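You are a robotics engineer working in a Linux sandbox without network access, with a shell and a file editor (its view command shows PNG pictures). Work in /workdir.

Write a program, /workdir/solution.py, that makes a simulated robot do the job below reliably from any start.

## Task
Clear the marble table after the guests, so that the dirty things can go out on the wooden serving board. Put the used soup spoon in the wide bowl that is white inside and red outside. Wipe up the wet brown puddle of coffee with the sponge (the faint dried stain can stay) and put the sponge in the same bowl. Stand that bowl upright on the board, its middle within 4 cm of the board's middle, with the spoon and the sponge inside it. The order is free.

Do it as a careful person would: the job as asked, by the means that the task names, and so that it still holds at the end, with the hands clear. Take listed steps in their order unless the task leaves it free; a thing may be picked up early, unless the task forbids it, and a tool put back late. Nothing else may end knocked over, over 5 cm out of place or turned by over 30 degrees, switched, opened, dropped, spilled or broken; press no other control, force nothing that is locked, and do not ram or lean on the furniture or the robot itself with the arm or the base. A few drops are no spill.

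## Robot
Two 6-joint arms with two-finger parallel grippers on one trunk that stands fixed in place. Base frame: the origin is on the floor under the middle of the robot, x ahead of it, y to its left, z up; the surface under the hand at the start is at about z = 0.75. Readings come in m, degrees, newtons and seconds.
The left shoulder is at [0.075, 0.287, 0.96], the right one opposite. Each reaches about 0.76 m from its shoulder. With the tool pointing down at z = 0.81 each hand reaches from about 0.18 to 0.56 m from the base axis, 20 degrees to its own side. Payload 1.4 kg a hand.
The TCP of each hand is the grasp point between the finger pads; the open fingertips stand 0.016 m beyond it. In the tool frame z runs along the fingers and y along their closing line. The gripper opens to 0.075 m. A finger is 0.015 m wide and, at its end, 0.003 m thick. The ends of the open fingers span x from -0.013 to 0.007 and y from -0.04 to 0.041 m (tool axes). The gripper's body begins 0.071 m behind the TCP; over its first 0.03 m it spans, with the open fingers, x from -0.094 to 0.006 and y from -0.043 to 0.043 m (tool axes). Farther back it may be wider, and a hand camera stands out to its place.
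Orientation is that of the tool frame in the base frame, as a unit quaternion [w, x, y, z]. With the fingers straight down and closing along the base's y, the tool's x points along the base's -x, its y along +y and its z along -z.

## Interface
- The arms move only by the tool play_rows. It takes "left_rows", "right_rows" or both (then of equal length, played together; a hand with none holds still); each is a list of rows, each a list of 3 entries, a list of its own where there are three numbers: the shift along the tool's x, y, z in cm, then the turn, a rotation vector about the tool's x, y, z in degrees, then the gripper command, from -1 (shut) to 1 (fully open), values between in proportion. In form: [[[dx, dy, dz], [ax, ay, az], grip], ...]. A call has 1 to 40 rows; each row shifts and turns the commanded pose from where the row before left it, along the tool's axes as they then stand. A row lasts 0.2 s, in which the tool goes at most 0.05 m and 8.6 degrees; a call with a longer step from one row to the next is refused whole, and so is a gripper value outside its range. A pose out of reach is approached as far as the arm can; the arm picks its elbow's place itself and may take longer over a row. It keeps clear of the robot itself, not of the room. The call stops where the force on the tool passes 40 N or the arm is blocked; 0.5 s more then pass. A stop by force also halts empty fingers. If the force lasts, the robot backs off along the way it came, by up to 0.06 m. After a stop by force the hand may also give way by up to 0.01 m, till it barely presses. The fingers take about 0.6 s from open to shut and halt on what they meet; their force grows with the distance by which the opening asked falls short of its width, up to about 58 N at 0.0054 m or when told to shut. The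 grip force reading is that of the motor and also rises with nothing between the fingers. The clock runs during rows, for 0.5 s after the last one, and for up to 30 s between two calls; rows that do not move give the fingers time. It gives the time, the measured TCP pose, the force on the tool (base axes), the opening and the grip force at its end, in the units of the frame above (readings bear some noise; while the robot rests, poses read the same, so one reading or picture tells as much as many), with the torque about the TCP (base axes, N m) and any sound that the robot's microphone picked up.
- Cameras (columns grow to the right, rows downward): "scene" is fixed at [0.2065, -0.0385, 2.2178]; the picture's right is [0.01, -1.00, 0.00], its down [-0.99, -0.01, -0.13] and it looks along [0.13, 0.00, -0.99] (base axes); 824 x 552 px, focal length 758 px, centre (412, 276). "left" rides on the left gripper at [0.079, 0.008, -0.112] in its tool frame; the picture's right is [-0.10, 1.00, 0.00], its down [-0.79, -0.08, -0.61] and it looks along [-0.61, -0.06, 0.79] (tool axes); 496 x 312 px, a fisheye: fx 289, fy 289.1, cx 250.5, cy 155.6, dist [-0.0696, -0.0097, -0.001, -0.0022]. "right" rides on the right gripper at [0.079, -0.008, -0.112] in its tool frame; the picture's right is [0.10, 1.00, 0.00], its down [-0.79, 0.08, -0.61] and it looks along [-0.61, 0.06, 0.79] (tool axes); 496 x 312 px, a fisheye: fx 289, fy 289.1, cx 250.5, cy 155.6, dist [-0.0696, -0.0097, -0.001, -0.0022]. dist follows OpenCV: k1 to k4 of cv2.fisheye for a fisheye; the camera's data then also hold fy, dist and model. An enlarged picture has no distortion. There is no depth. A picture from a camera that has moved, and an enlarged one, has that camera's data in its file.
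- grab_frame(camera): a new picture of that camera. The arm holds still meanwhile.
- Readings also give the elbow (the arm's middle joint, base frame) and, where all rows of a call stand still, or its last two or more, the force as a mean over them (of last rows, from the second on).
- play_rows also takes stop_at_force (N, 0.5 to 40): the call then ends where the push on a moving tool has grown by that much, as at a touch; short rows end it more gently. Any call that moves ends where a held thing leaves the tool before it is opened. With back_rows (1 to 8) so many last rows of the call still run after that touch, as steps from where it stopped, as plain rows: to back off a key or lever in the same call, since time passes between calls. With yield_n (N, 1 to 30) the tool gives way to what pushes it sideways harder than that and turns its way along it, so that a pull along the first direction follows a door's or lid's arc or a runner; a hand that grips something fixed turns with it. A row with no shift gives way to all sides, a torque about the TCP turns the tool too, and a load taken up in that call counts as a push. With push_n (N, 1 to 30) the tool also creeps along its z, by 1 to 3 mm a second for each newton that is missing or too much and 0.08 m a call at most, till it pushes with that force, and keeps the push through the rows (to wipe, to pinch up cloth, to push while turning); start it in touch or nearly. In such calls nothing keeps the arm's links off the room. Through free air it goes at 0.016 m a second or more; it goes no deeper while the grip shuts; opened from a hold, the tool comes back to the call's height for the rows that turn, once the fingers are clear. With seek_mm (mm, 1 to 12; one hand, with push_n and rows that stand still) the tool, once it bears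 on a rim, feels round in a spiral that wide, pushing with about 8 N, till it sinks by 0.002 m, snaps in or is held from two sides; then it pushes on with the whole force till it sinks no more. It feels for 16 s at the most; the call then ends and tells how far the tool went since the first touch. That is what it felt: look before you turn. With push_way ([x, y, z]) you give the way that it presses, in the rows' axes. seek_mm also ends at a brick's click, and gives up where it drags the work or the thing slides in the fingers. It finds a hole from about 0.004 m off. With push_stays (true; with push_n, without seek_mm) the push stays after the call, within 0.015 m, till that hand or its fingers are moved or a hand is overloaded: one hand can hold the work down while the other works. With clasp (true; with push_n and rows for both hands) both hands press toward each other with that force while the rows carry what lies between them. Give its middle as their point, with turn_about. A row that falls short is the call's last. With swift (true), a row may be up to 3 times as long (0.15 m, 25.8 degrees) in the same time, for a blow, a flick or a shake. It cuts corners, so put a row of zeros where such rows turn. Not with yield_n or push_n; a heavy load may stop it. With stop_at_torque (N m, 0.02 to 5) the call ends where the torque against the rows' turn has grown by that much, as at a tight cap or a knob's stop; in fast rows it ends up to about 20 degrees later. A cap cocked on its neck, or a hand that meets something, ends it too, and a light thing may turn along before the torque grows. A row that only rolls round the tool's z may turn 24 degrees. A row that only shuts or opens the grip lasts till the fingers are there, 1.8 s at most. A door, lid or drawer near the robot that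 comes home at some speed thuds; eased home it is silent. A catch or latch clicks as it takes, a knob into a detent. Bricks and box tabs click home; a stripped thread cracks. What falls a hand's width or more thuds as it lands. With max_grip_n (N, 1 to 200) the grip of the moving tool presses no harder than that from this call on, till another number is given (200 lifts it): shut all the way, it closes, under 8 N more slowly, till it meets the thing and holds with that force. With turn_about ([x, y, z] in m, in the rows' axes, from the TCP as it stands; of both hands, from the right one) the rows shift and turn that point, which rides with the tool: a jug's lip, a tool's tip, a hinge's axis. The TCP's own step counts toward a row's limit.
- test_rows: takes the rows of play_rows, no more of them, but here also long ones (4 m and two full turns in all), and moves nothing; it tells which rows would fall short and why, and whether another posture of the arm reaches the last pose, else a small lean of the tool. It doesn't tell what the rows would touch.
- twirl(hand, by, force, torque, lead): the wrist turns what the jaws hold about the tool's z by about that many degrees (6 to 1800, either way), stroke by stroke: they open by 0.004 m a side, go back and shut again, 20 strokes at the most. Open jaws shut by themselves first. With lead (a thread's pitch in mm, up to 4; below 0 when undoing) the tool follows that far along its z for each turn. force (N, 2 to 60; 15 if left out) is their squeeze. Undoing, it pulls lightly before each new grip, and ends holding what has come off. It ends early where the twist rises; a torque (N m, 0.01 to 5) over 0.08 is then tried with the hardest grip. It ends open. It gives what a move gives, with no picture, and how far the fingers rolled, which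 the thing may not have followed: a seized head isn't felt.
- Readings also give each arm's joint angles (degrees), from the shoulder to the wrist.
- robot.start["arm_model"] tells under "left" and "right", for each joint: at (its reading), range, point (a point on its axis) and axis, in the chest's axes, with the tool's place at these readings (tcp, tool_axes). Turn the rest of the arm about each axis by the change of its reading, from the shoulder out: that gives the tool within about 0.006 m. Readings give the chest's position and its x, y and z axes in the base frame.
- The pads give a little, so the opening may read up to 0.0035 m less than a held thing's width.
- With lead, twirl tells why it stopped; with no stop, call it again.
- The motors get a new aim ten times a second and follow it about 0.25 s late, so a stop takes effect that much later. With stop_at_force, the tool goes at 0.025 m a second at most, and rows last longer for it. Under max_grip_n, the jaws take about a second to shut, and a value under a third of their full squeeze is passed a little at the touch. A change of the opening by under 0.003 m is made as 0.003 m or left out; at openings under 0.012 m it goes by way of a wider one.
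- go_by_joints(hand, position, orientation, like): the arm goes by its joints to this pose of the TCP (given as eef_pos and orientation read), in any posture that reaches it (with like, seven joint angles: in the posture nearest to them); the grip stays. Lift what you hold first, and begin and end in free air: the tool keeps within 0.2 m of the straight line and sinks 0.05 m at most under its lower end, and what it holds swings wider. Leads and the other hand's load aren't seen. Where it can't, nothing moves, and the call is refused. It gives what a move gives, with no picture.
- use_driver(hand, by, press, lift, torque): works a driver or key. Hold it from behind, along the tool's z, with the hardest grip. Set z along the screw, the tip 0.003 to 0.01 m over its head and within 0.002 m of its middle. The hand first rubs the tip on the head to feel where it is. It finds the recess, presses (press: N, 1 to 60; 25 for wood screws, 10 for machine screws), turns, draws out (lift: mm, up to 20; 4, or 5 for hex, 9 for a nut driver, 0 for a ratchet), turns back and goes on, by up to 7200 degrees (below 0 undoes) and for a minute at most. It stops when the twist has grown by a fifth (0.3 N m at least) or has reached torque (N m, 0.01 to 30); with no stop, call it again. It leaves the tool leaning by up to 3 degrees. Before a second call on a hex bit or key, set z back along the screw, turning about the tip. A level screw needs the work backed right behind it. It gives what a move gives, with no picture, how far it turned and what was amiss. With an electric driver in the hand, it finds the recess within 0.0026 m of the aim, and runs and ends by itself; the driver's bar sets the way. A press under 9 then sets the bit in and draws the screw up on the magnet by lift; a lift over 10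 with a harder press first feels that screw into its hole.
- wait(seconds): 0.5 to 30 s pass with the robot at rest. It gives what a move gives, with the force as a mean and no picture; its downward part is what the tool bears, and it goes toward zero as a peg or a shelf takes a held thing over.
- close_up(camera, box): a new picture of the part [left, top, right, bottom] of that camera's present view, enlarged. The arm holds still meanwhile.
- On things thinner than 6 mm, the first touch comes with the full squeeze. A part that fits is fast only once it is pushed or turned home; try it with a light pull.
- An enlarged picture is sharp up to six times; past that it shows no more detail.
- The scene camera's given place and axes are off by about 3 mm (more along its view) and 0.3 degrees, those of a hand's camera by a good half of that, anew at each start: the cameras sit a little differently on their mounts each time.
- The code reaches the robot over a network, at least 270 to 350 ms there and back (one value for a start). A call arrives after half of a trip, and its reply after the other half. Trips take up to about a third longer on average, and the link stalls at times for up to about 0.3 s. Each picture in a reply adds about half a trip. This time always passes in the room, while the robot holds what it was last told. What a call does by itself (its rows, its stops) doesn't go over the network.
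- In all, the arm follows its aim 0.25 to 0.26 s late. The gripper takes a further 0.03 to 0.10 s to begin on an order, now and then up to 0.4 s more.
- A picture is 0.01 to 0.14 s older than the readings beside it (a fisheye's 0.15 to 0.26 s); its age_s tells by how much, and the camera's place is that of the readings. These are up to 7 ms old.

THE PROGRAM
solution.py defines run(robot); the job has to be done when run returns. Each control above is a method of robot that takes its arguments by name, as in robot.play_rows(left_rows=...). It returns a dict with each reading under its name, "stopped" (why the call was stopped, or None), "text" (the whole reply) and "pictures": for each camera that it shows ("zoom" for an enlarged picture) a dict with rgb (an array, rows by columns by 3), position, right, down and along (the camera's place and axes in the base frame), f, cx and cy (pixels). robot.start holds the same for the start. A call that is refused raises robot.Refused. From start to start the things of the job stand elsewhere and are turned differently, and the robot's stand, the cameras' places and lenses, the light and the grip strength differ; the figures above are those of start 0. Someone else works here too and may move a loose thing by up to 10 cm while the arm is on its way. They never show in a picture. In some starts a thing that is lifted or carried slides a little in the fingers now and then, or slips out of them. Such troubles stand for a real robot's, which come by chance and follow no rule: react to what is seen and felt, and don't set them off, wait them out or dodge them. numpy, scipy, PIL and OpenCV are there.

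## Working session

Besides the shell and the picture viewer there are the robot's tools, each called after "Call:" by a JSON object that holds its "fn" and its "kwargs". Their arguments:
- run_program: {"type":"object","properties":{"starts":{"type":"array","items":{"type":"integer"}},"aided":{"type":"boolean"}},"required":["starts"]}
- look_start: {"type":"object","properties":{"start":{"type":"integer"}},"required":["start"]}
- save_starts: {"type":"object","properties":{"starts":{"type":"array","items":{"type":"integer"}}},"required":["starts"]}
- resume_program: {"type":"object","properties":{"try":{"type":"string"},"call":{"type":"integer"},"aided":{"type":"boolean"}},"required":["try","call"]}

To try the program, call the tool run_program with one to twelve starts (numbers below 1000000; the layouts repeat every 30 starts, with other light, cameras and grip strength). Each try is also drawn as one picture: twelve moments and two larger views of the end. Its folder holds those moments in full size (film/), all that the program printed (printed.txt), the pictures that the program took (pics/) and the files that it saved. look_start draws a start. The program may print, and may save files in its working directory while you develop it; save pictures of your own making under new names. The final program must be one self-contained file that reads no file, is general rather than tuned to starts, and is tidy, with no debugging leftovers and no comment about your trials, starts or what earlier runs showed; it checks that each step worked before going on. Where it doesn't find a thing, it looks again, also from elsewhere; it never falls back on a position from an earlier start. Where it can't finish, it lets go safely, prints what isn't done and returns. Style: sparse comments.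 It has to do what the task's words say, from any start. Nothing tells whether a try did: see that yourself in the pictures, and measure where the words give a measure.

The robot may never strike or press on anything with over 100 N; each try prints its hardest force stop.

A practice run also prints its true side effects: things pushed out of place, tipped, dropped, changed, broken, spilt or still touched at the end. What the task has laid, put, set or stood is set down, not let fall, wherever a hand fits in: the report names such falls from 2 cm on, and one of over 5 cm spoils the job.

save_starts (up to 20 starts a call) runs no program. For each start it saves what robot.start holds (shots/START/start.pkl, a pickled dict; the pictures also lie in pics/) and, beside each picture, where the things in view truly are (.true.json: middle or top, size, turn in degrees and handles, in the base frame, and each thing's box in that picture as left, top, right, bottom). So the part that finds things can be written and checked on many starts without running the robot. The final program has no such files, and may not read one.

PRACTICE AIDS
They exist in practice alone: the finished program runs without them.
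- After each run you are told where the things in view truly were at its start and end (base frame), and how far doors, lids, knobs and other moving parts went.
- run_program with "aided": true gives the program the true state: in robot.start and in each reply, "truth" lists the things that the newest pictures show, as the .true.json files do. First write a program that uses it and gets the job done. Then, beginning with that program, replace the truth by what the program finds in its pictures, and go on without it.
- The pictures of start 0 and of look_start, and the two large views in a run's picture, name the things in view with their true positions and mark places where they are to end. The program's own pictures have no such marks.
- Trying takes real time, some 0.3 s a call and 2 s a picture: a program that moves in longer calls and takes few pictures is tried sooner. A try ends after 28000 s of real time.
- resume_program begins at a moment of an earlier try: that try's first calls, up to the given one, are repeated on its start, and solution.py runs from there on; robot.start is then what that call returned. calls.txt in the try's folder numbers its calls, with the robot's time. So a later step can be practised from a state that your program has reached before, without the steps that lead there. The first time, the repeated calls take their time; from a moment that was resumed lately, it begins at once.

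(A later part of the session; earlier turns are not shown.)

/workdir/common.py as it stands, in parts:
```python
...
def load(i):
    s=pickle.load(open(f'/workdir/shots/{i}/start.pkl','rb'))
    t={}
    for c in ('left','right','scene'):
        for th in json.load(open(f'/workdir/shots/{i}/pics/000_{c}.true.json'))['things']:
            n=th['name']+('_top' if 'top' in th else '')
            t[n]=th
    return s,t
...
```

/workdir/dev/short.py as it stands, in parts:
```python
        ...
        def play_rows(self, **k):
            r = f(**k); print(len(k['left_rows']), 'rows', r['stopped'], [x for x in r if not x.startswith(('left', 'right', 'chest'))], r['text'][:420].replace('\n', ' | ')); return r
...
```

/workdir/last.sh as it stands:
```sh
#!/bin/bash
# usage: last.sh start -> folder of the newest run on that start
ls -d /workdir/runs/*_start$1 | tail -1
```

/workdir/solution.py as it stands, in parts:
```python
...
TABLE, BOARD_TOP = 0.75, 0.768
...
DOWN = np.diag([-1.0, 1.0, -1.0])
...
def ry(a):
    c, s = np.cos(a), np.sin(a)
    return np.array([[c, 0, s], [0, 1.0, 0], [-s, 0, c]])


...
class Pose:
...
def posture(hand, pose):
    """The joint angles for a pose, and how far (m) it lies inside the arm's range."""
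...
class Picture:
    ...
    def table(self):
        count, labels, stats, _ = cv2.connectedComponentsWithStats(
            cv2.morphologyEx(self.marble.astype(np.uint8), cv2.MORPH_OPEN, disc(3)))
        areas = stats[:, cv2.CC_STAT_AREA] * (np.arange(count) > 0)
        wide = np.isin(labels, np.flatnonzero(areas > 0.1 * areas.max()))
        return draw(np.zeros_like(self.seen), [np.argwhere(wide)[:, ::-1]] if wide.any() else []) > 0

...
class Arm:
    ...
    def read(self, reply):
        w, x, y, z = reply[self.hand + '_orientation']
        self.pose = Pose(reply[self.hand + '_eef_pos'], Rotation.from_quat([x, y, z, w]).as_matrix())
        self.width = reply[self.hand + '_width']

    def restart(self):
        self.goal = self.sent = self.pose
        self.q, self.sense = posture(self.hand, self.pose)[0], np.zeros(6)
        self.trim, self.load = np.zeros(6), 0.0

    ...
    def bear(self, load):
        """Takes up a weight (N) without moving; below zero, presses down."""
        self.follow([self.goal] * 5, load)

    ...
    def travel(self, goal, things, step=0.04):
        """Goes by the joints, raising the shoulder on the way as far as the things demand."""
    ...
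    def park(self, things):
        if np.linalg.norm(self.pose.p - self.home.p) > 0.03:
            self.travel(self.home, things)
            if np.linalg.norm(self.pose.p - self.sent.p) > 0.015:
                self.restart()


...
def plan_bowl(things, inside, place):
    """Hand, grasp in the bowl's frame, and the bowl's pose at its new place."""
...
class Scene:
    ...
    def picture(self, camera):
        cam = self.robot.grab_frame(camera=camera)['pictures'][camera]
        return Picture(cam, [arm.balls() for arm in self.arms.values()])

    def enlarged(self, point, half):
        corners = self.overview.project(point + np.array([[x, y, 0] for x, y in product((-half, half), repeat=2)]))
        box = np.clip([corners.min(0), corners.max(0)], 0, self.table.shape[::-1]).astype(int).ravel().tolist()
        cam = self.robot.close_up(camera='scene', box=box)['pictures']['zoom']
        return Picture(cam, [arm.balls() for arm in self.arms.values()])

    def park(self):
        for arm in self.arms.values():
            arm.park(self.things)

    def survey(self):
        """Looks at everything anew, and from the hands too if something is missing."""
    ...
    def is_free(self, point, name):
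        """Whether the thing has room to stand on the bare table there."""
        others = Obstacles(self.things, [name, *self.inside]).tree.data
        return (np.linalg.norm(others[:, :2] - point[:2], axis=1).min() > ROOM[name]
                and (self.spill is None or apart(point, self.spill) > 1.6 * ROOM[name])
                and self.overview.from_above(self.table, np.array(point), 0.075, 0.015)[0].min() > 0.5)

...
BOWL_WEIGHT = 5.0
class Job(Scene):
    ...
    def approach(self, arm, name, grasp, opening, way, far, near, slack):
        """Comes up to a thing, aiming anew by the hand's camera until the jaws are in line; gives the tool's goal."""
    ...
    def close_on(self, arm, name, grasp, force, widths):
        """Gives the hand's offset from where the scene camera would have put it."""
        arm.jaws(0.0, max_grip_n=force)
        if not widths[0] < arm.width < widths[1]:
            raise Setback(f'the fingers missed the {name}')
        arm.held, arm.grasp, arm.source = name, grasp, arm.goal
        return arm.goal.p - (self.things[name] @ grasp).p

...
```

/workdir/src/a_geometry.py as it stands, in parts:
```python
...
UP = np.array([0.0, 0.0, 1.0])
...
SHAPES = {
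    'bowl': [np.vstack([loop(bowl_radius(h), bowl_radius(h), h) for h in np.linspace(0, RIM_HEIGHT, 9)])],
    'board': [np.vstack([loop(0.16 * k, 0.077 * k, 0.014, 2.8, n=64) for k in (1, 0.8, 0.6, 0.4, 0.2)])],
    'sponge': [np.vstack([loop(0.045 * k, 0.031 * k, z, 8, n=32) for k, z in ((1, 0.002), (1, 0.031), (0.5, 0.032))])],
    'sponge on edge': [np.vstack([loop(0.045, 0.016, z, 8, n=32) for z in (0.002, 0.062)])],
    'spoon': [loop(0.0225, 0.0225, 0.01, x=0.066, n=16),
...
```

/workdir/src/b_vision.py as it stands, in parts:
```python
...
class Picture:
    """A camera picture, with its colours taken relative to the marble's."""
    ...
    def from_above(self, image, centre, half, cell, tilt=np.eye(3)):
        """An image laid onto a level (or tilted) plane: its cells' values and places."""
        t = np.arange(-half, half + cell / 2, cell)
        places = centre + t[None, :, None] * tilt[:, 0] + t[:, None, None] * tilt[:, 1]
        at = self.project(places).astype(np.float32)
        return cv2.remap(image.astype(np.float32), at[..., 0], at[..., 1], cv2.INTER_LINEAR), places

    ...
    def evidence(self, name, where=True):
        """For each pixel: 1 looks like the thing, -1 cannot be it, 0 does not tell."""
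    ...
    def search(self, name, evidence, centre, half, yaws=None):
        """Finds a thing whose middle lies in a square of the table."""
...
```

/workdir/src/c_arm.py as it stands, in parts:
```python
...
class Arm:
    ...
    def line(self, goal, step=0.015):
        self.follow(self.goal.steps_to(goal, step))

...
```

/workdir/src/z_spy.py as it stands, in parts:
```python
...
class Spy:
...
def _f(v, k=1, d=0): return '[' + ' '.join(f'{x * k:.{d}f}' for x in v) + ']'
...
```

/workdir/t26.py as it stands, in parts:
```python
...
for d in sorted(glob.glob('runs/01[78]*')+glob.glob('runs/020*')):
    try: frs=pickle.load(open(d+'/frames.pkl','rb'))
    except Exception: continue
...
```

View /workdir/view/z.png

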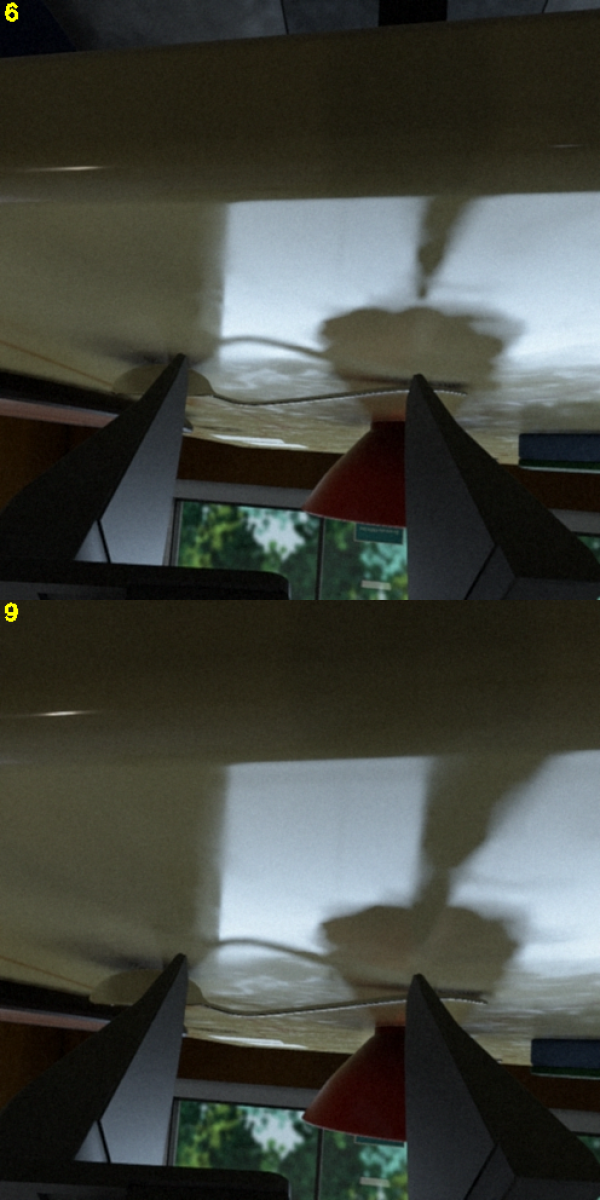

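```bash
cd /workdir && for d in runs/0{17,18,19,20,21,22}_*; do awk -v d=$d '/plan_pick spoon/{s=1} /plan_pick sponge|plan_bowl/{s=0} s&&/jaws<close_on/{print d, $0; getline; getline; if ($0 ~ /left the tool/) print "     LOST"}' $d/printed.txt | sed 's/err.*F\[[^]]*\]//' | cut -c1-120; done; cat lib.py | head -60
```

```text
runs/020_start13 #39 77s r jaws<close_on p[402 54 770]  w7.3 g46 
runs/020_start14 #38 74s r jaws<close_on p[297 87 770]  w9.5 g29 
runs/020_start18 #38 66s r jaws<close_on p[345 -40 769]  w8.5 g24 
runs/020_start31 #39 74s r jaws<close_on p[337 59 773]  w8.6 g25 
runs/020_start33 #50 96s r jaws<close_on p[355 42 768]  w7.8 g43 
runs/020_start36 #47 93s l jaws<close_on p[271 48 771]  w7.7 g26 
runs/020_start36 #72 136s r jaws<close_on p[413 -6 773]  w7.0 g44 
runs/020_start37 #39 66s r jaws<close_on p[416 18 775]  w6.9 g45 
     LOST
runs/020_start37 #56 99s r jaws<close_on p[408 -28 768]  w9.0 g31 
runs/020_start40 #38 62s r jaws<close_on p[347 64 771]  w7.3 g41 
runs/020_start42 #23 46s r jaws<close_on p[445 -116 770]  w8.1 g37 
runs/020_start43 #40 70s r jaws<close_on p[389 57 772]  w7.0 g49 
runs/020_start46 #38 64s r jaws<close_on p[379 31 772]  w8.1 g40 
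runs/020_start8 #48 90s r jaws<close_on p[405 19 773]  w8.0 g28 
runs/022_start102 #15 28s l jaws<close_on p[389 -49 765]  w8.7 g23 
     LOST
runs/022_start102 #65 124s l jaws<close_on p[456 4 766]  w8.7 g35 
     LOST
runs/022_start14 #49 104s r jaws<close_on p[334 13 770]  w8.5 g25 
runs/022_start39 #40 81s r jaws<close_on p[386 19 769]  w9.0 g30 
runs/022_start42 #15 28s l jaws<close_on p[390 -53 765]  w8.4 g23 
runs/022_start44 #39 80s r jaws<close_on p[296 94 770]  w9.7 g23 
runs/022_start60 #38 76s r jaws<close_on p[327 52 770]  w9.4 g27 
runs/022_start62 #48 100s r jaws<close_on p[315 -22 771]  w9.9 g28 
     LOST
runs/022_start62 #64 129s r jaws<close_on p[349 -34 771]  w8.2 g42 
runs/022_start64 #50 104s r jaws<close_on p[294 33 772]  w8.3 g26 
runs/022_start65 #39 78s r jaws<close_on p[329 77 779]  w6.2 g51 
runs/022_start66 #40 80s r jaws<close_on p[318 -8 768]  w8.4 g35 
runs/022_start68 #38 70s r jaws<close_on p[403 13 770]  w8.1 g23 
runs/022_start72 #15 28s l jaws<close_on p[392 -54 769]  w8.2 g22 
import pickle, json, glob, time, sys
exec(''.join(open(f'/workdir/src/{f}.py').read() for f in ('a_geometry','b_vision','c_arm','d_plan')))
def F(v,k=1000,d=0): return '['+' '.join(f'{x*k:.{d}f}' for x in v)+']'
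def tool_of(last,hand):
    w,x,y,z=last[hand+'_orientation']; return Pose(last[hand+'_eef_pos'],Rotation.from_quat([x,y,z,w]).as_matrix())
def balls_of(last):
    return [arm_balls(h,posture(h,tool_of(last,h))[0],hand_balls(last[h+'_width'])) for h in SIDE]
def overlay(P,name,pose,im=None,col=(0,255,255)):
    if im is None:
        im=P.cam['rgb'][...,::-1].copy()
        cv2.drawContours(im,cv2.findContours(P.seen,cv2.RETR_LIST,cv2.CHAIN_APPROX_NONE)[0],-1,(255,128,0),1)
    for part in SHAPES[name]:
        cv2.polylines(im,[cv2.convexHull(P.project(pose.carry(part)).round().astype(np.int32))],True,col,1)
    return im
def sheet(ims,cols,H=250,out='/workdir/view/z.png'):
    ims=[cv2.resize(im,(int(im.shape[1]*H/im.shape[0]),H),interpolation=cv2.INTER_AREA) for im in ims]
    rows=[np.hstack(ims[i:i+cols]) for i in range(0,len(ims),cols)]; W=max(r.shape[1] for r in rows)
    cv2.imwrite(out,np.vstack([np.pad(r,((0,0),(0,W-r.shape[1]),(0,0))) for r in rows]))
def label(im,t): cv2.putText(im,str(t),(3,16),0,0.6,(0,255,255),2); return im
def true_pose(T,name):
    v=T[name]
    if name=='sponge':
        k=np.array(v['corners'])[:,:2]; d=max((k[1]-k[0],k[2]-k[1]),key=np.linalg.norm); y=np.arctan2(d[1],d[0]); z=v['centre'][2]-.016
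    else: y=np.radians(v['yaw']); z=v['centre'][2]-v['size'][2]/2
    return standing(*v['centre'][:2],z,y)
def cam_of(png):
    c=json.load(open(png[:-4]+'.json')); c={k:(np.array(v) if isinstance(v,list) else v) for k,v in c.items()}
    c['rgb']=cv2.imread(png)[...,::-1].copy(); return c
```

```bash
cd /workdir && cat > dev/r4.py <<'EOF'

def run(robot):
    s = Spy(robot)
    job = Job(s)
    job.overview = job.picture('scene'); job.table = job.overview.table()
    job.enlarged(np.array([.476, -.05, .76]), .09)
    print('\n' + '.' * 2500)
    pickle.dump(s.frames, open('frames.pkl', 'wb'))
EOF
cat src/[a-e]_*.py src/z_spy.py dev/r4.py > solution.py
```

```text
(no output)
```

Call:
{"fn": "resume_program", "kwargs": {"try": "022_start102", "call": 52, "aided": true}}

```text
start 102: the program ran to its end; ended at 104 s after 2 calls; force stops 0; side effects: dish sponge was laid on the spill, not wiped over it; picture: runs/026_start102/film.png
truly, at the start (base frame, m): soup spoon middle [0.399, -0.092, 0.759], turned -64.0 degrees; noodle bowl middle [0.545, 0.028, 0.792], turned 44.0 degrees; sponge middle [0.476, 0.289, 0.766]; wooden serving board top [0.73, -0.114, 0.768], turned -125.0 degrees
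truly, at the end (base frame, m): soup spoon middle [0.473, -0.041, 0.759], turned -57.0 degrees; noodle bowl middle [0.575, 0.163, 0.792], turned 62.0 degrees; sponge middle [0.476, 0.289, 0.766]; wooden serving board top [0.73, -0.114, 0.768], turned -125.0 degrees
...................................................................................................................................................................................................................................................................................................................................................................................................................................................................................................................................................................................................................................................................................................................................................................................................................................................................................................................................................................................................................................................................................................................................................................................................................................................................................................................................................................................................................................................................................................................................................................................................................................................................................................................................................................................................................................................................................................................................................................................................................................................................................................................................................................................................................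................................................................................................................................................................................................................................................................................................................................................................................
```

```bash
cd /workdir && cat > t30.py <<'EOF'
from lib import *
import subprocess
d=subprocess.check_output(['./last.sh','102']).decode().strip()
fr=pickle.load(open(d+'/frames.pkl','rb'))
P=Picture(fr[1]['cam'])
pose,s=P.search('spoon',P.evidence('spoon'),np.array([.476,-.05,.75]),.03)
print(pose.p,np.degrees(pose.yaw),s)
im=np.dstack([P.from_above(P.cam['rgb'][...,c],pose.p+.009*UP,.1,.0002,pose.R)[0] for c in (2,1,0)]).astype(np.uint8)[330:670].copy()
for x in range(-100,101,10):
    cv2.line(im,(500+5*x,0),(500+5*x,12),(0,255,255),1); cv2.putText(im,str(x),(490+5*x,25),0,.35,(0,255,255))
for y in range(-30,31,5): cv2.line(im,(0,170+5*y),(10,170+5*y),(0,255,255),1)
for part in SHAPES['spoon']:
    cv2.polylines(im,[cv2.convexHull((part[:,:2]*5000+(500,170)).astype(np.int32))],True,(0,0,255),1)
cv2.imwrite('view/z.png',cv2.resize(im,None,fx=1.5,fy=1.5))
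EOF
python3 t30.py
```

```text
[ 0.4765 -0.0505  0.75  ] -56.56225322921506 0.3883568
```

View /workdir/view/z.png

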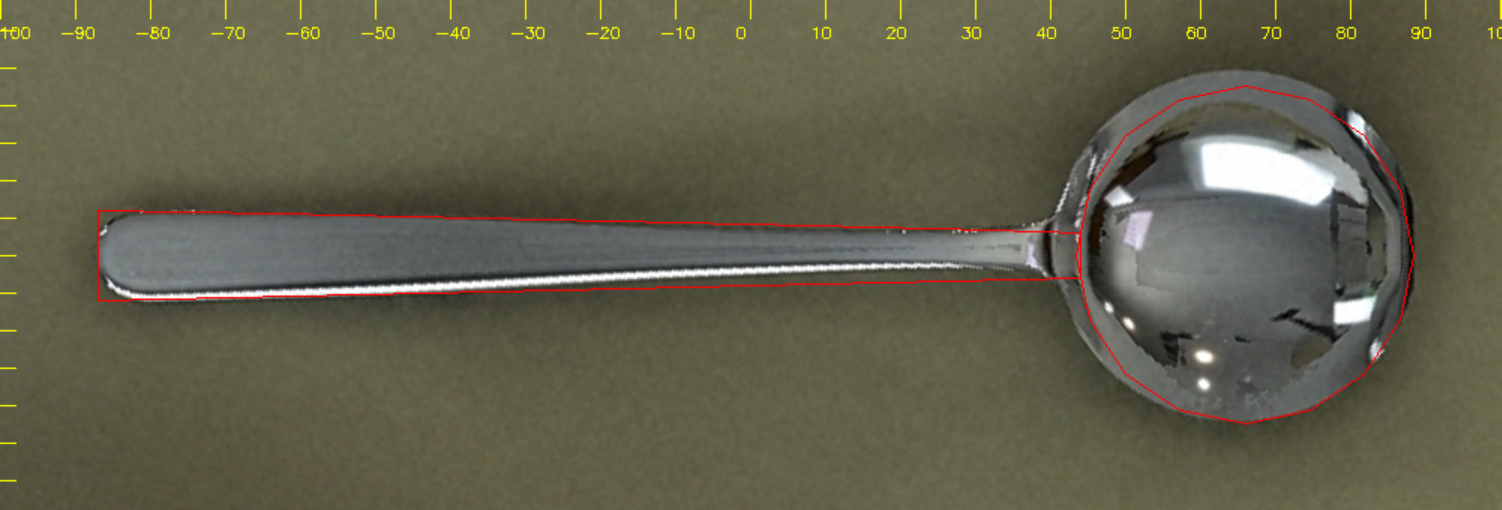

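```bash
cd /workdir && cat > dev/r5.py <<'EOF'

def run(robot):
    s = Spy(robot)
    job = Job(s)
    arm = job.arms['right']
    print(robot.start['text'][:1500])
    up = arm.pose.R.T @ UP
    for k in range(9):
        r = s.play_rows(right_rows=[[(0.7 * up).tolist(), [0, 0, 0], -1]])
        arm.read(r)
        print(k, _f(arm.pose.p, 1000), r['right_joint angles'], r['right_ft_force'], r['stopped'])
        if r['stopped']:
            print(r['text']); break
    print('\n' + '.' * 2500)
EOF
cat src/[a-e]_*.py src/z_spy.py dev/r5.py > solution.py
```

```text
(no output)
```

Call:
{"fn": "resume_program", "kwargs": {"try": "022_start102", "call": 161, "aided": true}}

```text
start 102: the program ran to its end; ended at 309 s after 6 calls; force stops 1, the hardest at 45 N; side effects: soup spoon on the floor; noodle bowl is still touched; dish sponge was laid on the spill, not wiped over it; picture: runs/027_start102/film.png
truly, at the start (base frame, m): soup spoon middle [0.399, -0.092, 0.759], turned -64.0 degrees; noodle bowl middle [0.545, 0.028, 0.792], turned 44.0 degrees; sponge middle [0.476, 0.289, 0.766]; wooden serving board top [0.73, -0.114, 0.768], turned -125.0 degrees
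truly, at the end (base frame, m): soup spoon middle [0.546, 0.498, 0.009], turned 64.0 degrees; noodle bowl middle [0.57, 0.151, 0.798], turned 55.0 degrees; sponge middle [0.476, 0.289, 0.766]; wooden serving board top [0.73, -0.114, 0.768], turned -125.0 degrees; wooden serving board middle [0.73, -0.114, 0.759], turned -125.0 degrees
............................................................................................................................................................................................................................................................................................................................................................................................................................................................................................................................................................................................................................................................................................................................................................................................................................................................................................................................................................................................................................................................................................................................................................................................................................................................................................................................................................................................................................................................................................................................................................................................................................................................................................................................................................................................................................................................................................................................................................................................................................................................................................................................................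.......................................................................................................................................................................................................................................................................................................................................................................................................................................................
```

```bash
cd /workdir && grep -v '^\.\.\.' $(./last.sh 102)/printed.txt | cut -c1-1500
```

```text
time: 301.2
left_eef_pos: [0.4792, 0.1126, 1.1281]
left_orientation: [0.3, 0.191, 0.934, -0.035]
left_ft_force: [2.6, -1.9, 0.7]
left_ft_torque: [0.05, 0.07, 0.06]
left_width: 0.0
left_grip_force: 13.1
left_joint angles: [25.5, 39.3, 0.0, 17.1, 88.7, 94.2, 1.1]
left_elbow: [0.2292, 0.219, 1.1641]
right_eef_pos: [0.5193, 0.1481, 0.8252]
right_orientation: [0.156, 0.473, 0.82, 0.282]
right_ft_force: [-1.5, -0.6, -3.4]
right_ft_torque: [-0.04, 0.17, 0.0]
right_width: 0.0103
right_grip_force: 51.4
right_joint angles: [42.2, 59.6, 0.0, 62.1, 21.2, 96.8, 99.9]
right_elbow: [0.2439, -0.1342, 1.0931]
right joints allow a turn about the tool's z of: [10.0, -80.0]
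chest position: [-0.0001, -0.0001, 0.9601]
chest axes: [[1.0, 0.0, -0.0001], [0.0, 1.0, 0.0], [0.0001, 0.0, 1.0]]
stops so far: 1, the hardest at 45 N
0 [519 148 826] [42.2, 59.6, 0.0, 62.1, 21.2, 96.8, 100.0] [4.4, 4.1, -5.3] None
1 [519 148 826] [42.2, 59.5, 0.0, 62.1, 21.4, 96.8, 99.9] [-0.1, 0.3, -6.4] None
2 [517 145 828] [42.2, 59.1, 0.0, 62.0, 22.7, 96.8, 99.9] [1.0, 1.2, -6.5] None
3 [514 143 829] [42.2, 58.7, 0.0, 61.9, 24.2, 96.8, 99.9] [0.3, 0.3, -7.0] None
4 [511 141 831] [42.2, 58.3, 0.0, 61.6, 26.0, 96.8, 99.9] [-0.6, 0.5, -8.5] None
5 [505 136 829] [42.2, 57.9, 0.0, 61.7, 28.2, 96.7, 99.7] [-1.1, 0.6, 0.6] stopped in row 1 (right hand): the arm was blocked; the commanded pose is now the measured one
time: 308.4
left_eef_pos: [0.4786, 0.1128, 1.1207]
left_orientation: [0.288, 0.192, 0.938, -0.031]
left_ft_force: [2.1, -0.4, 1.3]
left_ft_torque: [0.03, 0.12, 0.01]
left_width: 0.0
left_grip_force: 12.7
left_joint angles: [25.5, 39.8, 0.0, 17.6, 89.2, 94.3, 1.1]
left_elbow: [0.2309, 0.2179, 1.1632]
right_eef_pos: [0.5052, 0.1358, 0.8287]
right_orientation: [0.144, 0.476, 0.833, 0.243]
right_ft_force: [-1.1, 0.6, 0.6]
right_ft_torque: [-0.1, -0.1, -0.12]
right_width: 0.0106
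right_grip_force: 50.9
right_joint angles: [42.2, 57.9, 0.0, 61.7, 28.2, 96.7, 99.7]
right_elbow: [0.2401, -0.1359, 1.1]
right joints allow a turn about the tool's z of: [10.0, -70.0]
chest position: [-0.0003, -0.0001, 0.9601]
chest axes: [[1.0, 0.0, 0.0001], [0.0, 1.0, 0.0], [-0.0001, 0.0, 1.0]]
stops so far: 2, the hardest at 45 N
stopped in row 1 (right hand): the arm was blocked; the commanded pose is now the measured one
```

```bash
cd /workdir && cat > dev/r6.py <<'EOF'

def run(robot):
    s = Spy(robot)
    job = Job(s)
    job.survey()
    arm = job.arms['right']
    def quat(R):
        x, y, z, w = Rotation.from_matrix(R).as_quat(); return [w, x, y, z]
    arm.opening = 0
    for (x, y), tilt, step, n in (((.5, -.3), 40, .004, 1), ((.5, -.3), 0, .004, 1), ((.5, -.3), 40, .012, 7)):
        if not job.is_free(np.array([x, y, TABLE]), 'sponge'): print('not free')
        goal = Pose((x, y, .78), ry(-np.radians(tilt)) @ DOWN)
        arm.travel(goal + 0.05 * UP, job.things)
        r = s.go_by_joints(hand='right', position=(goal.p + .02 * UP).tolist(), orientation=quat(goal.R))
        arm.read(r); print('by joints', _f(arm.pose.p - goal.p - .02 * UP, 1000), r['text'][-200:].replace('\n', ' | '))
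        cmd = goal + .02 * UP
        down = -goal.R.T @ UP
        for k in range(30):
            r = s.play_rows(right_rows=[[(100 * step * down).tolist(), [0, 0, 0], -1]] * n)
            arm.read(r); cmd = cmd + -step * n * UP
            print(k, _f(arm.pose.p - cmd.p, 1000), round(1000 * np.linalg.norm(arm.pose.p - cmd.p)), _f(Rotation.from_matrix(arm.pose.R @ cmd.R.T).as_rotvec(degrees=True), 1, 1), r['right_ft_force'], r['stopped'])
            if r['stopped'] or abs(r['right_ft_force'][2]) > 33: break
        arm.restart()
        arm.line(arm.goal + .12 * UP)
        r = s.go_by_joints(hand='right', position=(goal.p + .1 * UP).tolist(), orientation=quat(goal.R))
        arm.read(r); arm.restart(); arm.goal = arm.sent = goal + .1 * UP
        arm.park(job.things)
    print('\n' + '.' * 2500)
EOF
cat src/[a-e]_*.py src/z_spy.py dev/r6.py > solution.py
```

```text
(no output)
```

Call:
{"fn": "resume_program", "kwargs": {"try": "022_start102", "call": 3, "aided": true}}

```text
start 102: the program ran to its end; ended at 101 s after 67 calls; force stops 2, the hardest at 48 N; side effects: dish sponge was laid on the spill, not wiped over it; picture: runs/028_start102/film.png
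truly, at the start (base frame, m): soup spoon middle [0.399, -0.092, 0.759], turned -64.0 degrees; noodle bowl middle [0.545, 0.028, 0.792], turned 44.0 degrees; sponge middle [0.476, 0.289, 0.766]; wooden serving board top [0.73, -0.114, 0.768], turned -125.0 degrees
truly, at the end (base frame, m): soup spoon middle [0.399, -0.092, 0.759], turned -64.0 degrees; noodle bowl middle [0.545, 0.028, 0.792], turned 44.0 degrees; sponge middle [0.476, 0.289, 0.766]; wooden serving board top [0.73, -0.114, 0.768], turned -125.0 degrees
....................................................................................................................................................................................................................................................................................................................................................................................................................................................................................................................................................................................................................................................................................................................................................................................................................................................................................................................................................................................................................................................................................................................................................................................................................................................................................................................................................................................................................................................................................................................................................................................................................................................................................................................................................................................................................................................................................................................................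...............................................................................................................................................................................................................................................................................................................................................................................................................................................................................................................................................................................................................................................................
```

```bash
cd /workdir && grep -v '^\.\.\.' $(./last.sh 102)/printed.txt | cut -c1-300
```

```text
#1 pic scene survey spoon[399 -92 759]t0y-64 bowl[545 28 792]t0y44 sponge[476 289 766]top0.782
#2 pic zoom look_into_bowl
#3 pic zoom survey
== survey {'bowl': ('[548 18 750]', 0), 'board': ('[733 -124 750]', 54), 'sponge': ('[479 279 750]', 164), 'spoon': ('[402 -102 750]', -66)} in  coffee 6120 sponge 
   bowl:1.53 board:0.95 bowl:1.57 handle:0.03 sponge:0.00 edge:0.00 sponge:0.97 edge:0.94 spoon:0.89 
not free
#4 13s r travel<run p[500 -299 832] err[0 1 2] rot[0.3 -0.3 -0.4] F[-2 -0 2] w0.0 g39 
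by joints [2 1 4] _joint angles: [0.1, 27.5, 0.0, 121.0, -8.6, 90.1, 0.4] | right_elbow: [0.2021, -0.3003, 1.194] | chest position: [-0.0002, -0.0001, 0.9601] | chest axes: [[1.0, 0.0, 0.0], [0.0, 1.0, 0.0], [0.0, 0.0, 1.0]]
0 [3 0 5] 6 [0.1 -0.2 -0.3] [0.3, 0.2, 2.5] None
1 [2 1 5] 5 [0.1 -0.1 -0.3] [0.2, 0.2, 1.8] None
2 [2 0 5] 6 [0.2 -0.2 -0.4] [-0.2, 0.0, 3.0] None
3 [2 1 5] 5 [0.1 -0.1 -0.3] [-2.1, 0.2, 2.8] None
4 [3 0 5] 6 [0.2 -0.2 -0.3] [-0.7, 0.0, 2.6] None
5 [2 0 5] 6 [0.2 -0.2 -0.3] [0.6, -0.6, 3.6] None
6 [2 -0 4] 5 [0.2 -0.4 -0.2] [0.5, 0.3, 2.7] None
7 [2 0 4] 5 [0.1 -0.3 -0.2] [1.0, 0.4, 3.5] None
8 [3 0 7] 7 [0.1 -0.5 -0.1] [-0.6, 0.2, 4.4] None
9 [3 -0 10] 11 [0.0 -0.6 -0.1] [-3.0, -0.5, 7.7] None
10 [3 1 14] 14 [0.0 -0.6 -0.1] [-4.8, -0.2, 12.0] None
11 [3 0 17] 18 [0.1 -0.6 -0.1] [-8.4, 0.6, 15.6] None
12 [3 -0 21] 21 [0.1 -0.7 -0.1] [-9.8, 1.0, 17.4] None
13 [3 0 25] 25 [0.0 -0.7 -0.1] [-11.4, 0.6, 20.6] None
14 [3 0 28] 28 [0.1 -0.7 -0.1] [-12.6, -0.3, 24.2] None
15 [3 0 32] 32 [0.1 -0.7 -0.1] [-16.1, -0.2, 28.4] None
16 [3 0 35] 36 [0.1 -0.7 -0.1] [-17.9, 0.0, 30.8] None
17 [-1 -4 41] 41 [-0.6 0.2 -0.8] [-0.9, -0.5, 2.0] stopped in row 1 (right hand): the force on the tool passed its limit at 40 N (the readings are from after the stop); the commanded pose is now the measured one
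#24 38s r line<run p[500 -303 886] err[1 1 -3] rot[0.1 -1.1 0.3] F[-1 -1 -3] w0.0 g0 
#26 42s r travel<park p[200 -449 1000] err[0 1 -0] rot[0.2 0.1 0.3] F[2 -0 -1] w0.0 g0 
not free
#27 45s r travel<run p[501 -299 829] err[1 1 -1] rot[0.6 -0.3 -0.6] F[-7 -1 1] w0.0 g0 
by joints [3 0 7] 1.3, 61.9, 89.6, 0.2] | right_elbow: [0.2991, -0.3012, 1.1069] | chest position: [0.0, -0.0001, 0.9599] | chest axes: [[1.0, 0.0, 0.0], [0.0, 1.0, 0.0], [0.0, 0.0, 1.0]] | stops so far: 1, the hardest at 40 N
0 [3 1 7] 8 [0.3 -0.6 -0.2] [-0.7, -0.5, 2.2] None
1 [2 1 4] 5 [0.3 -0.5 -0.2] [5.4, 0.7, 0.4] None
2 [3 1 6] 7 [0.3 -0.8 -0.2] [0.1, -0.1, 0.8] None
3 [3 1 7] 8 [0.3 -0.9 -0.2] [-0.1, 0.7, 2.1] None
4 [2 1 6] 7 [0.3 -0.8 -0.2] [0.9, 0.3, 0.6] None
5 [2 1 7] 7 [0.3 -0.7 -0.2] [0.0, 0.4, 1.6] None
6 [3 1 6] 7 [0.3 -0.8 -0.2] [-3.6, -0.1, 3.0] None
7 [2 1 6] 6 [0.3 -0.7 -0.2] [-2.4, -0.9, 0.5] None
8 [3 0 6] 6 [0.3 -0.6 -0.2] [-1.8, -0.3, 1.9] None
9 [3 1 6] 7 [0.3 -0.8 -0.2] [0.4, 0.6, 1.6] None
10 [3 1 9] 10 [0.3 -0.8 -0.2] [-1.4, -0.2, 3.2] None
11 [3 1 13] 13 [0.3 -0.9 -0.2] [3.2, -0.7, 4.2] None
12 [3 1 17] 17 [0.3 -0.9 -0.2] [-4.0, 0.4, 5.7] None
13 [3 1 20] 21 [0.3 -0.9 -0.2] [-3.8, -0.3, 7.0] None
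14 [3 1 24] 24 [0.3 -0.9 -0.2] [-5.2, 0.5, 9.4] None
15 [3 1 28] 28 [0.3 -0.9 -0.2] [-1.6, -0.1, 9.9] None
16 [3 1 32] 32 [0.3 -0.8 -0.2] [-6.7, -0.5, 11.0] None
17 [3 1 35] 35 [0.3 -0.8 -0.2] [-6.3, -0.8, 11.9] None
18 [3 0 39] 39 [0.3 -0.7 -0.2] [1.8, 0.0, 13.1] None
19 [4 1 43] 43 [0.3 -0.7 -0.2] [-2.8, 0.0, 15.0] None
20 [4 1 46] 47 [0.3 -0.7 -0.2] [-3.7, -0.1, 16.5] None
21 [3 1 50] 50 [0.3 -0.7 -0.2] [-7.2, -0.2, 16.7] None
22 [3 1 54] 54 [0.3 -0.7 -0.2] [-6.9, 0.5, 18.8] None
23 [4 1 57] 58 [0.3 -0.5 -0.2] [-7.3, -0.3, 22.0] None
24 [4 1 61] 61 [0.3 -0.5 -0.2] [-5.9, 0.0, 21.5] None
25 [4 1 65] 65 [0.3 -0.3 -0.2] [-6.9, -0.3, 22.7] None
26 [4 1 68] 68 [0.3 -0.1 -0.2] [-5.9, -0.3, 24.5] None
27 [4 1 72] 72 [0.3 -0.1 -0.2] [-6.0, -0.1, 25.4] None
28 [4 1 76] 76 [0.3 0.1 -0.2] [-6.0, 1.3, 25.8] None
29 [4 1 80] 80 [0.3 0.2 -0.2] [-6.8, -0.3, 28.6] None
#59 82s r line<run p[496 -299 796] err[-8 1 -83] rot[0.0 0.1 0.0] F[-1 0 -3] w0.0 g0 
#61 87s r travel<park p[198 -452 1001] err[-2 -1 1] rot[-0.1 0.7 0.3] F[4 -3 3] w0.0 g0 
not free
#62 90s r travel<run p[499 -299 830] err[-1 1 -0] rot[0.1 0.4 -0.3] F[-1 -0 4] w0.0 g0 
by joints [2 0 5] 121.3, -9.1, 90.0, 0.1] | right_elbow: [0.201, -0.3001, 1.194] | chest position: [0.0, -0.0001, 0.9599] | chest axes: [[1.0, 0.0, 0.0], [0.0, 1.0, 0.0], [0.0, 0.0, 1.0]] | stops so far: 1, the hardest at 40 N
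0 [-4 1 53] 53 [0.0 0.6 -0.1] [-1.5, 0.7, 4.5] stopped in row 7 (right hand): the force on the tool passed its limit at 48 N (the readings are from after the stop); the commanded pose is now the measured one
#65 96s r line<run p[500 -300 888] err[4 -1 -1] rot[-0.0 -1.4 -0.0] F[1 0 -3] w0.0 g0 
#67 100s r travel<park p[199 -449 1001] err[-1 1 1] rot[-0.3 0.1 0.6] F[3 -2 1] w0.0 g0 
```

```bash
cd /workdir && cat > dev/r7.py <<'EOF'

def run(robot):
    s = Spy(robot)
    job = Job(s)
    job.survey()
    arm = job.arms['right']
    def quat(R):
        x, y, z, w = Rotation.from_matrix(R).as_quat(); return [w, x, y, z]
    arm.opening = 0
    for way, step in (((1, 0, 0), .005), ((0, 1, 0), .005), ((-1, 0, 0), .005)):
        goal = Pose((.45, -.3, .78), DOWN)
        arm.travel(goal + 0.05 * UP, job.things)
        r = s.go_by_joints(hand='right', position=(goal.p + .02 * UP).tolist(), orientation=quat(goal.R))
        cmd = goal + .02 * UP
        down = -goal.R.T @ UP
        r = s.play_rows(right_rows=[[(1 * down).tolist(), [0, 0, 0], -1]] * 8); cmd = cmd + -.08 * UP
        for k in range(22):
            r = s.play_rows(right_rows=[[(100 * step * goal.R.T @ way).tolist(), [0, 0, 0], -1]])
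            arm.read(r); cmd = cmd + step * np.array(way)
            e = Rotation.from_matrix(arm.pose.R @ cmd.R.T).as_rotvec(degrees=True)
            print(k, _f(arm.pose.p - cmd.p, 1000), round(np.linalg.norm(e), 1), _f(e, 1, 1), _f(np.degrees(posture('right', arm.pose)[0] - posture('right', cmd)[0]), 1, 1), r['right_ft_force'], r['stopped'])
            if r['stopped'] or abs(r['right_ft_force'][2]) > 33: break
        arm.restart()
        arm.line(arm.goal + .12 * UP)
        r = s.go_by_joints(hand='right', position=(goal.p + .1 * UP).tolist(), orientation=quat(goal.R))
        arm.read(r); arm.restart(); arm.goal = arm.sent = goal + .1 * UP
        arm.park(job.things)
    print('\n' + '.' * 2500)
EOF
cat src/[a-e]_*.py src/z_spy.py dev/r7.py > solution.py
```

```text
(no output)
```

Call:
{"fn": "resume_program", "kwargs": {"try": "022_start102", "call": 3, "aided": true}}

```text
start 102: the program ran to its end; ended at 123 s after 85 calls; force stops 1, the hardest at 59 N; side effects: dish sponge was laid on the spill, not wiped over it; picture: runs/029_start102/film.png
truly, at the start (base frame, m): soup spoon middle [0.399, -0.092, 0.759], turned -64.0 degrees; noodle bowl middle [0.545, 0.028, 0.792], turned 44.0 degrees; sponge middle [0.476, 0.289, 0.766]; wooden serving board top [0.73, -0.114, 0.768], turned -125.0 degrees
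truly, at the end (base frame, m): soup spoon middle [0.399, -0.092, 0.759], turned -64.0 degrees; noodle bowl middle [0.545, 0.028, 0.792], turned 44.0 degrees; sponge middle [0.476, 0.289, 0.766]; wooden serving board top [0.73, -0.114, 0.768], turned -125.0 degrees
...................................................................................................................................................................................................................................................................................................................................................................................................................................................................................................................................................................................................................................................................................................................................................................................................................................................................................................................................................................................................................................................................................................................................................................................................................................................................................................................................................................................................................................................................................................................................................................................................................................................................................................................................................................................................................................................................................................................................................................................................................................................................................................................................................................................................................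................................................................................................................................................................................................................................................................................................................................................................................
```

```bash
cd /workdir && grep -v '^\.\.\.' $(./last.sh 102)/printed.txt | cut -c1-200
```

```text
#1 pic scene survey spoon[399 -92 759]t0y-64 bowl[545 28 792]t0y44 sponge[476 289 766]top0.782
#2 pic zoom look_into_bowl
#3 pic zoom survey
== survey {'bowl': ('[548 18 750]', 0), 'board': ('[733 -124 750]', 54), 'sponge': ('[479 279 750]', 164), 'spoon': ('[402 -102 750]', -66)} in  coffee 6120 sponge 
   bowl:1.53 board:0.95 bowl:1.57 handle:0.03 sponge:0.00 edge:0.00 sponge:0.97 edge:0.94 spoon:0.89 
#4 13s r travel<run p[453 -298 833] err[3 2 3] rot[-0.2 -0.7 -0.1] F[-8 -0 -0] w0.0 g39 
0 [-2 1 3] 0.3 [0.0 0.2 -0.2] [0.1 -0.7 0.5 0.4 0.0 -0.3] [-5.5, 0.4, 1.8] None
1 [-7 1 4] 1.3 [0.0 1.3 -0.2] [0.1 -0.8 0.7 1.3 0.0 -0.3] [-1.4, 0.0, 1.0] None
2 [-12 1 5] 2.5 [0.0 2.5 0.0] [0.2 -0.6 0.6 2.5 0.0 -0.2] [-10.8, -0.1, 4.3] None
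3 [-17 0 6] 3.4 [0.0 3.4 0.0] [0.0 -0.8 0.9 3.4 0.0 -0.0] [-9.4, -0.2, 3.9] None
4 [-21 1 7] 4.4 [-0.1 4.4 0.1] [0.1 -0.9 1.1 4.2 -0.1 -0.0] [-7.7, -0.9, 1.9] None
5 [-25 -0 8] 5.3 [-0.1 5.3 0.0] [-0.0 -1.0 1.2 5.0 -0.1 0.0] [-9.9, 0.0, 4.2] None
6 [-27 -1 9] 6.0 [-0.2 6.0 0.1] [-0.1 -0.9 1.1 5.8 -0.2 0.2] [-10.8, -0.6, 4.7] None
7 [-31 -1 10] 6.8 [-0.3 6.8 0.1] [-0.0 -1.0 1.2 6.6 -0.4 0.1] [-11.3, -0.1, 4.8] None
8 [-33 -2 11] 7.4 [-0.5 7.3 0.1] [-0.1 -1.2 1.5 7.0 -0.5 0.2] [-10.6, -0.8, 4.9] None
9 [-35 -3 13] 8.0 [-0.5 8.0 0.0] [-0.2 -1.1 1.2 7.9 -0.5 0.2] [-10.4, -1.1, 5.8] None
10 [-38 -4 13] 8.6 [-0.6 8.6 0.0] [-0.3 -1.1 1.3 8.4 -0.6 0.3] [-13.3, -0.7, 6.6] None
11 [-41 -5 15] 9.4 [-0.8 9.4 0.0] [-0.3 -1.2 1.3 9.3 -0.9 0.2] [-12.2, -1.0, 6.9] None
12 [-43 -6 16] 9.8 [-1.0 9.8 0.0] [-0.4 -1.4 1.7 9.4 -1.1 0.3] [-14.5, -1.5, 6.3] None
13 [-44 -7 17] 10.3 [-1.1 10.2 0.0] [-0.5 -1.4 1.5 10.1 -1.2 0.4] [-13.5, -2.1, 5.9] None
14 [-46 -8 18] 10.6 [-1.3 10.6 -0.1] [-0.5 -1.6 1.8 10.4 -1.3 0.3] [-17.1, -1.9, 7.6] None
15 [-48 -9 20] 11.3 [-1.5 11.2 0.0] [-0.6 -1.5 1.5 11.2 -1.6 0.4] [-17.6, -1.9, 7.8] None
16 [-49 -10 21] 11.7 [-1.6 11.6 -0.1] [-0.6 -1.6 1.6 11.6 -1.7 0.4] [-13.9, -2.2, 6.5] None
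17 [-51 -11 22] 12.2 [-1.7 12.1 -0.1] [-0.7 -1.6 1.4 12.2 -1.8 0.4] [-15.4, -2.3, 8.5] None
18 [-51 -11 24] 12.2 [-1.7 12.1 -0.1] [-0.7 -2.0 1.8 12.2 -1.8 0.4] [-15.5, -1.6, 8.5] None
19 [-52 -17 24] 12.2 [-2.8 11.8 0.8] [-0.9 -4.5 7.1 9.2 -3.0 1.4] [5.8, -1.4, 1.1] stopped in row 1 (right hand): the force on the tool passed its limit at 59 N (the readings are from after the stop);
#27 42s r line<run p[572 -316 849] err[75 0 -15] rot[0.1 -21.0 -0.8] F[7 -1 -2] w0.0 g0 
#29 46s r travel<park p[199 -449 1000] err[-1 1 0] rot[0.2 -0.1 0.3] F[3 -3 2] w0.0 g0 
#30 49s r travel<run p[451 -296 830] err[1 4 -0] rot[0.6 -0.1 -0.2] F[2 0 1] w0.0 g0 
0 [3 -1 5] 0.6 [0.3 -0.5 0.1] [-0.2 -0.5 -0.3 0.4 0.3 0.3] [-0.8, -0.8, 1.7] None
1 [3 -5 5] 0.6 [-0.2 -0.5 -0.3] [-0.6 -0.6 -0.2 0.3 -0.2 0.2] [-3.2, -2.3, 2.3] None
2 [3 -9 5] 1.1 [-0.8 -0.5 -0.6] [-0.9 -0.6 -0.2 0.3 -0.8 0.4] [-2.1, -2.8, 3.0] None
3 [3 -13 5] 1.8 [-1.5 -0.5 -0.9] [-1.3 -0.7 -0.2 0.5 -1.5 0.4] [-0.5, -3.9, 2.8] None
4 [2 -17 6] 2.6 [-2.3 -0.2 -1.1] [-1.5 -0.7 -0.2 0.8 -2.3 0.4] [-2.5, -4.5, 2.4] None
5 [2 -21 6] 3.3 [-3.0 -0.2 -1.4] [-1.8 -0.7 -0.1 0.8 -3.0 0.4] [-0.1, -5.5, 3.2] None
6 [0 -25 6] 4.0 [-3.7 0.0 -1.5] [-2.0 -0.9 0.0 1.1 -3.7 0.5] [-1.5, -6.0, 4.1] None
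7 [-1 -27 7] 4.6 [-4.4 0.2 -1.6] [-2.1 -1.0 0.2 1.3 -4.3 0.4] [-3.1, -6.1, 4.4] None
8 [-3 -30 8] 5.1 [-4.7 0.7 -1.7] [-2.3 -1.0 0.2 1.9 -4.6 0.5] [-2.0, -6.9, 5.6] None
9 [-4 -31 9] 5.4 [-5.0 1.0 -1.7] [-2.3 -1.3 0.3 2.4 -4.9 0.5] [-0.2, -7.9, 4.7] None
10 [-5 -35 10] 6.1 [-5.6 1.1 -1.9] [-2.6 -1.3 0.4 2.6 -5.5 0.6] [-2.9, -7.8, 4.9] None
11 [-6 -37 11] 6.7 [-6.2 1.4 -2.1] [-2.7 -1.4 0.4 3.0 -6.0 0.6] [-1.9, -9.0, 5.4] None
12 [-7 -40 12] 7.1 [-6.7 1.6 -1.9] [-2.9 -1.5 0.4 3.4 -6.4 0.8] [-4.5, -9.3, 5.7] None
13 [-8 -42 13] 7.6 [-7.1 2.1 -1.8] [-2.9 -1.5 0.2 4.3 -6.8 0.9] [-5.8, -10.0, 7.2] None
14 [-9 -44 14] 8.1 [-7.6 2.2 -1.8] [-3.0 -1.7 0.4 4.5 -7.2 1.0] [-6.5, -10.9, 7.6] None
15 [-9 -46 15] 8.4 [-7.8 2.4 -2.0] [-3.3 -1.8 0.5 4.8 -7.4 1.1] [-8.9, -11.4, 7.7] None
16 [-10 -48 17] 9.1 [-8.5 2.6 -1.8] [-3.1 -1.9 0.5 5.4 -8.0 1.0] [-6.6, -11.6, 8.4] None
17 [-11 -51 17] 9.5 [-8.8 3.0 -1.8] [-3.4 -1.9 0.4 5.9 -8.2 1.2] [-5.3, -12.1, 7.7] None
18 [-12 -53 19] 10.1 [-9.4 3.1 -1.7] [-3.4 -2.1 0.6 6.2 -8.7 1.3] [-5.4, -12.5, 10.1] None
19 [-13 -55 19] 10.6 [-9.9 3.3 -1.7] [-3.5 -2.2 0.6 6.6 -9.1 1.4] [-5.7, -12.6, 8.8] None
20 [-14 -57 20] 11.1 [-10.3 3.7 -1.6] [-3.6 -2.2 0.5 7.3 -9.4 1.5] [-5.6, -13.6, 8.8] None
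21 [-15 -60 21] 11.6 [-10.9 3.8 -1.5] [-3.8 -2.3 0.7 7.5 -9.9 1.7] [-6.8, -14.1, 9.8] None
#55 80s r line<run p[442 -213 837] err[7 37 -24] rot[10.3 -3.8 1.4] F[8 3 -1] w0.0 g0 
#57 84s r travel<park p[199 -449 1000] err[-1 1 -0] rot[0.4 0.1 0.3] F[5 -2 4] w0.0 g0 
#58 87s r travel<run p[452 -298 830] err[2 2 0] rot[0.7 -0.3 -0.3] F[-8 0 -0] w0.0 g0 
0 [-1 1 -0] 0.4 [0.3 0.2 -0.1] [0.0 0.1 0.0 0.1 0.3 -0.1] [0.6, 0.2, -0.1] None
1 [-3 1 -4] 0.8 [0.3 0.7 -0.1] [0.0 0.6 -0.0 0.1 0.3 -0.1] [4.6, 0.3, -1.3] None
2 [-3 1 -5] 0.9 [0.3 0.8 -0.1] [0.0 0.9 -0.2 0.2 0.3 -0.2] [5.2, 1.5, -2.8] None
3 [-3 1 -5] 0.8 [0.3 0.7 -0.1] [0.0 0.8 -0.1 -0.0 0.3 -0.1] [4.8, -1.1, -2.1] None
4 [-3 2 -4] 0.8 [0.3 0.7 -0.1] [0.1 0.7 -0.1 0.0 0.3 -0.2] [5.1, -0.1, -3.5] None
5 [-4 1 -5] 0.9 [0.3 0.8 -0.1] [0.0 0.8 0.0 0.0 0.3 -0.1] [3.6, -0.1, -2.6] None
6 [-3 1 -4] 0.8 [0.3 0.7 -0.1] [0.0 0.7 -0.1 0.1 0.3 -0.1] [3.0, -0.5, -2.6] None
7 [-2 2 -4] 0.8 [0.3 0.7 0.0] [0.1 0.8 -0.2 0.1 0.3 -0.1] [7.1, 0.3, -4.1] None
8 [-3 1 -4] 0.8 [0.3 0.7 -0.1] [-0.0 0.7 -0.0 0.1 0.3 -0.1] [1.2, 0.5, -1.9] None
9 [-2 1 -4] 0.8 [0.3 0.7 0.0] [0.1 0.9 -0.3 0.1 0.3 -0.1] [3.7, -0.3, -1.9] None
10 [-3 1 -4] 0.9 [0.3 0.8 -0.1] [0.0 0.8 -0.2 0.2 0.3 -0.1] [3.5, -0.1, -1.2] None
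11 [-2 1 -4] 0.8 [0.3 0.7 -0.1] [0.0 0.8 -0.2 0.0 0.3 -0.1] [2.6, 0.6, -2.4] None
12 [-2 1 -4] 0.8 [0.3 0.7 0.0] [0.0 0.9 -0.3 0.1 0.3 -0.0] [3.0, -0.6, -2.5] None
13 [-2 1 -3] 0.7 [0.3 0.6 -0.1] [-0.1 0.6 -0.1 0.1 0.3 -0.1] [4.2, 0.1, -2.8] None
14 [-3 1 -4] 0.8 [0.3 0.7 -0.1] [-0.0 0.8 -0.1 0.0 0.3 -0.1] [3.7, 0.0, -2.2] None
15 [-2 1 -3] 0.7 [0.3 0.6 -0.1] [-0.0 0.7 -0.1 -0.1 0.3 -0.1] [3.6, 1.0, -2.6] None
16 [-2 1 -3] 0.8 [0.3 0.7 0.0] [0.0 0.7 -0.1 0.1 0.3 -0.0] [1.8, 0.2, -2.4] None
17 [-2 1 -3] 0.8 [0.3 0.7 0.0] [0.1 0.6 -0.1 0.2 0.3 -0.0] [2.6, -1.0, -2.1] None
18 [-2 1 -2] 0.7 [0.3 0.6 -0.1] [-0.1 0.6 -0.1 0.2 0.3 -0.0] [4.3, 0.2, -2.9] None
19 [-2 1 -3] 0.9 [0.3 0.8 0.0] [0.1 0.8 -0.2 0.2 0.3 -0.0] [2.9, 0.6, -2.5] None
20 [-3 1 -3] 0.8 [0.3 0.7 0.0] [-0.0 0.7 -0.1 0.1 0.3 0.0] [3.1, -0.1, -2.2] None
21 [-2 1 -3] 0.8 [0.3 0.7 0.0] [-0.0 0.7 -0.1 0.2 0.3 0.0] [3.4, 0.7, -2.6] None
#83 118s r line<run p[338 -298 841] err[0 1 3] rot[-0.0 -0.8 -0.0] F[1 0 -2] w0.0 g0 
#85 122s r travel<park p[199 -450 1000] err[-1 -0 0] rot[-0.5 0.5 0.4] F[3 -4 2] w0.0 g0 
```

```bash
cd /workdir && cat > dev/r8.py <<'EOF'

def run(robot):
    s = Spy(robot)
    job = Job(s)
    job.survey()
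    bowl = job.things['bowl']
    ease, hand, grasp, there = plan_bowl(job.things, {'sponge'} - {'x'}, np.array([*job.things['board'].p[:2], BOARD_TOP]))
    arm = job.arms[hand]
    def show():
        e = Rotation.from_matrix(arm.pose.R @ arm.sent.R.T).as_rotvec(degrees=True)
        print('     lag', _f(arm.pose.p - arm.sent.p, 1000), round(1000 * np.linalg.norm(arm.pose.p - arm.sent.p)), round(np.linalg.norm(e), 1), _f(np.degrees(posture(hand, arm.pose)[0] - posture(hand, arm.sent)[0]), 1, 1), 'qsent', _f(np.degrees(posture(hand, arm.sent)[0]), 1, 1), s.last[hand + '_ft_torque'])
    try:
        arm.line(job.approach(arm, 'bowl', grasp, .036, -(bowl @ grasp).R[:, 2], 0.085, 0.06, 0.006), 0.012)
        offset = job.close_on(arm, 'bowl', grasp, 200, (0.003, 0.02))
        show()
        arm.bear(BOWL_WEIGHT)
        show()
        for k in range(8):
            arm.line(arm.goal + .007 * UP); show()
    except Setback as e:
        print(e); print(s.last['text'])
    print('\n' + '.' * 2500)
EOF
cat src/[a-e]_*.py src/z_spy.py dev/r8.py > solution.py
```

```text
(no output)
```

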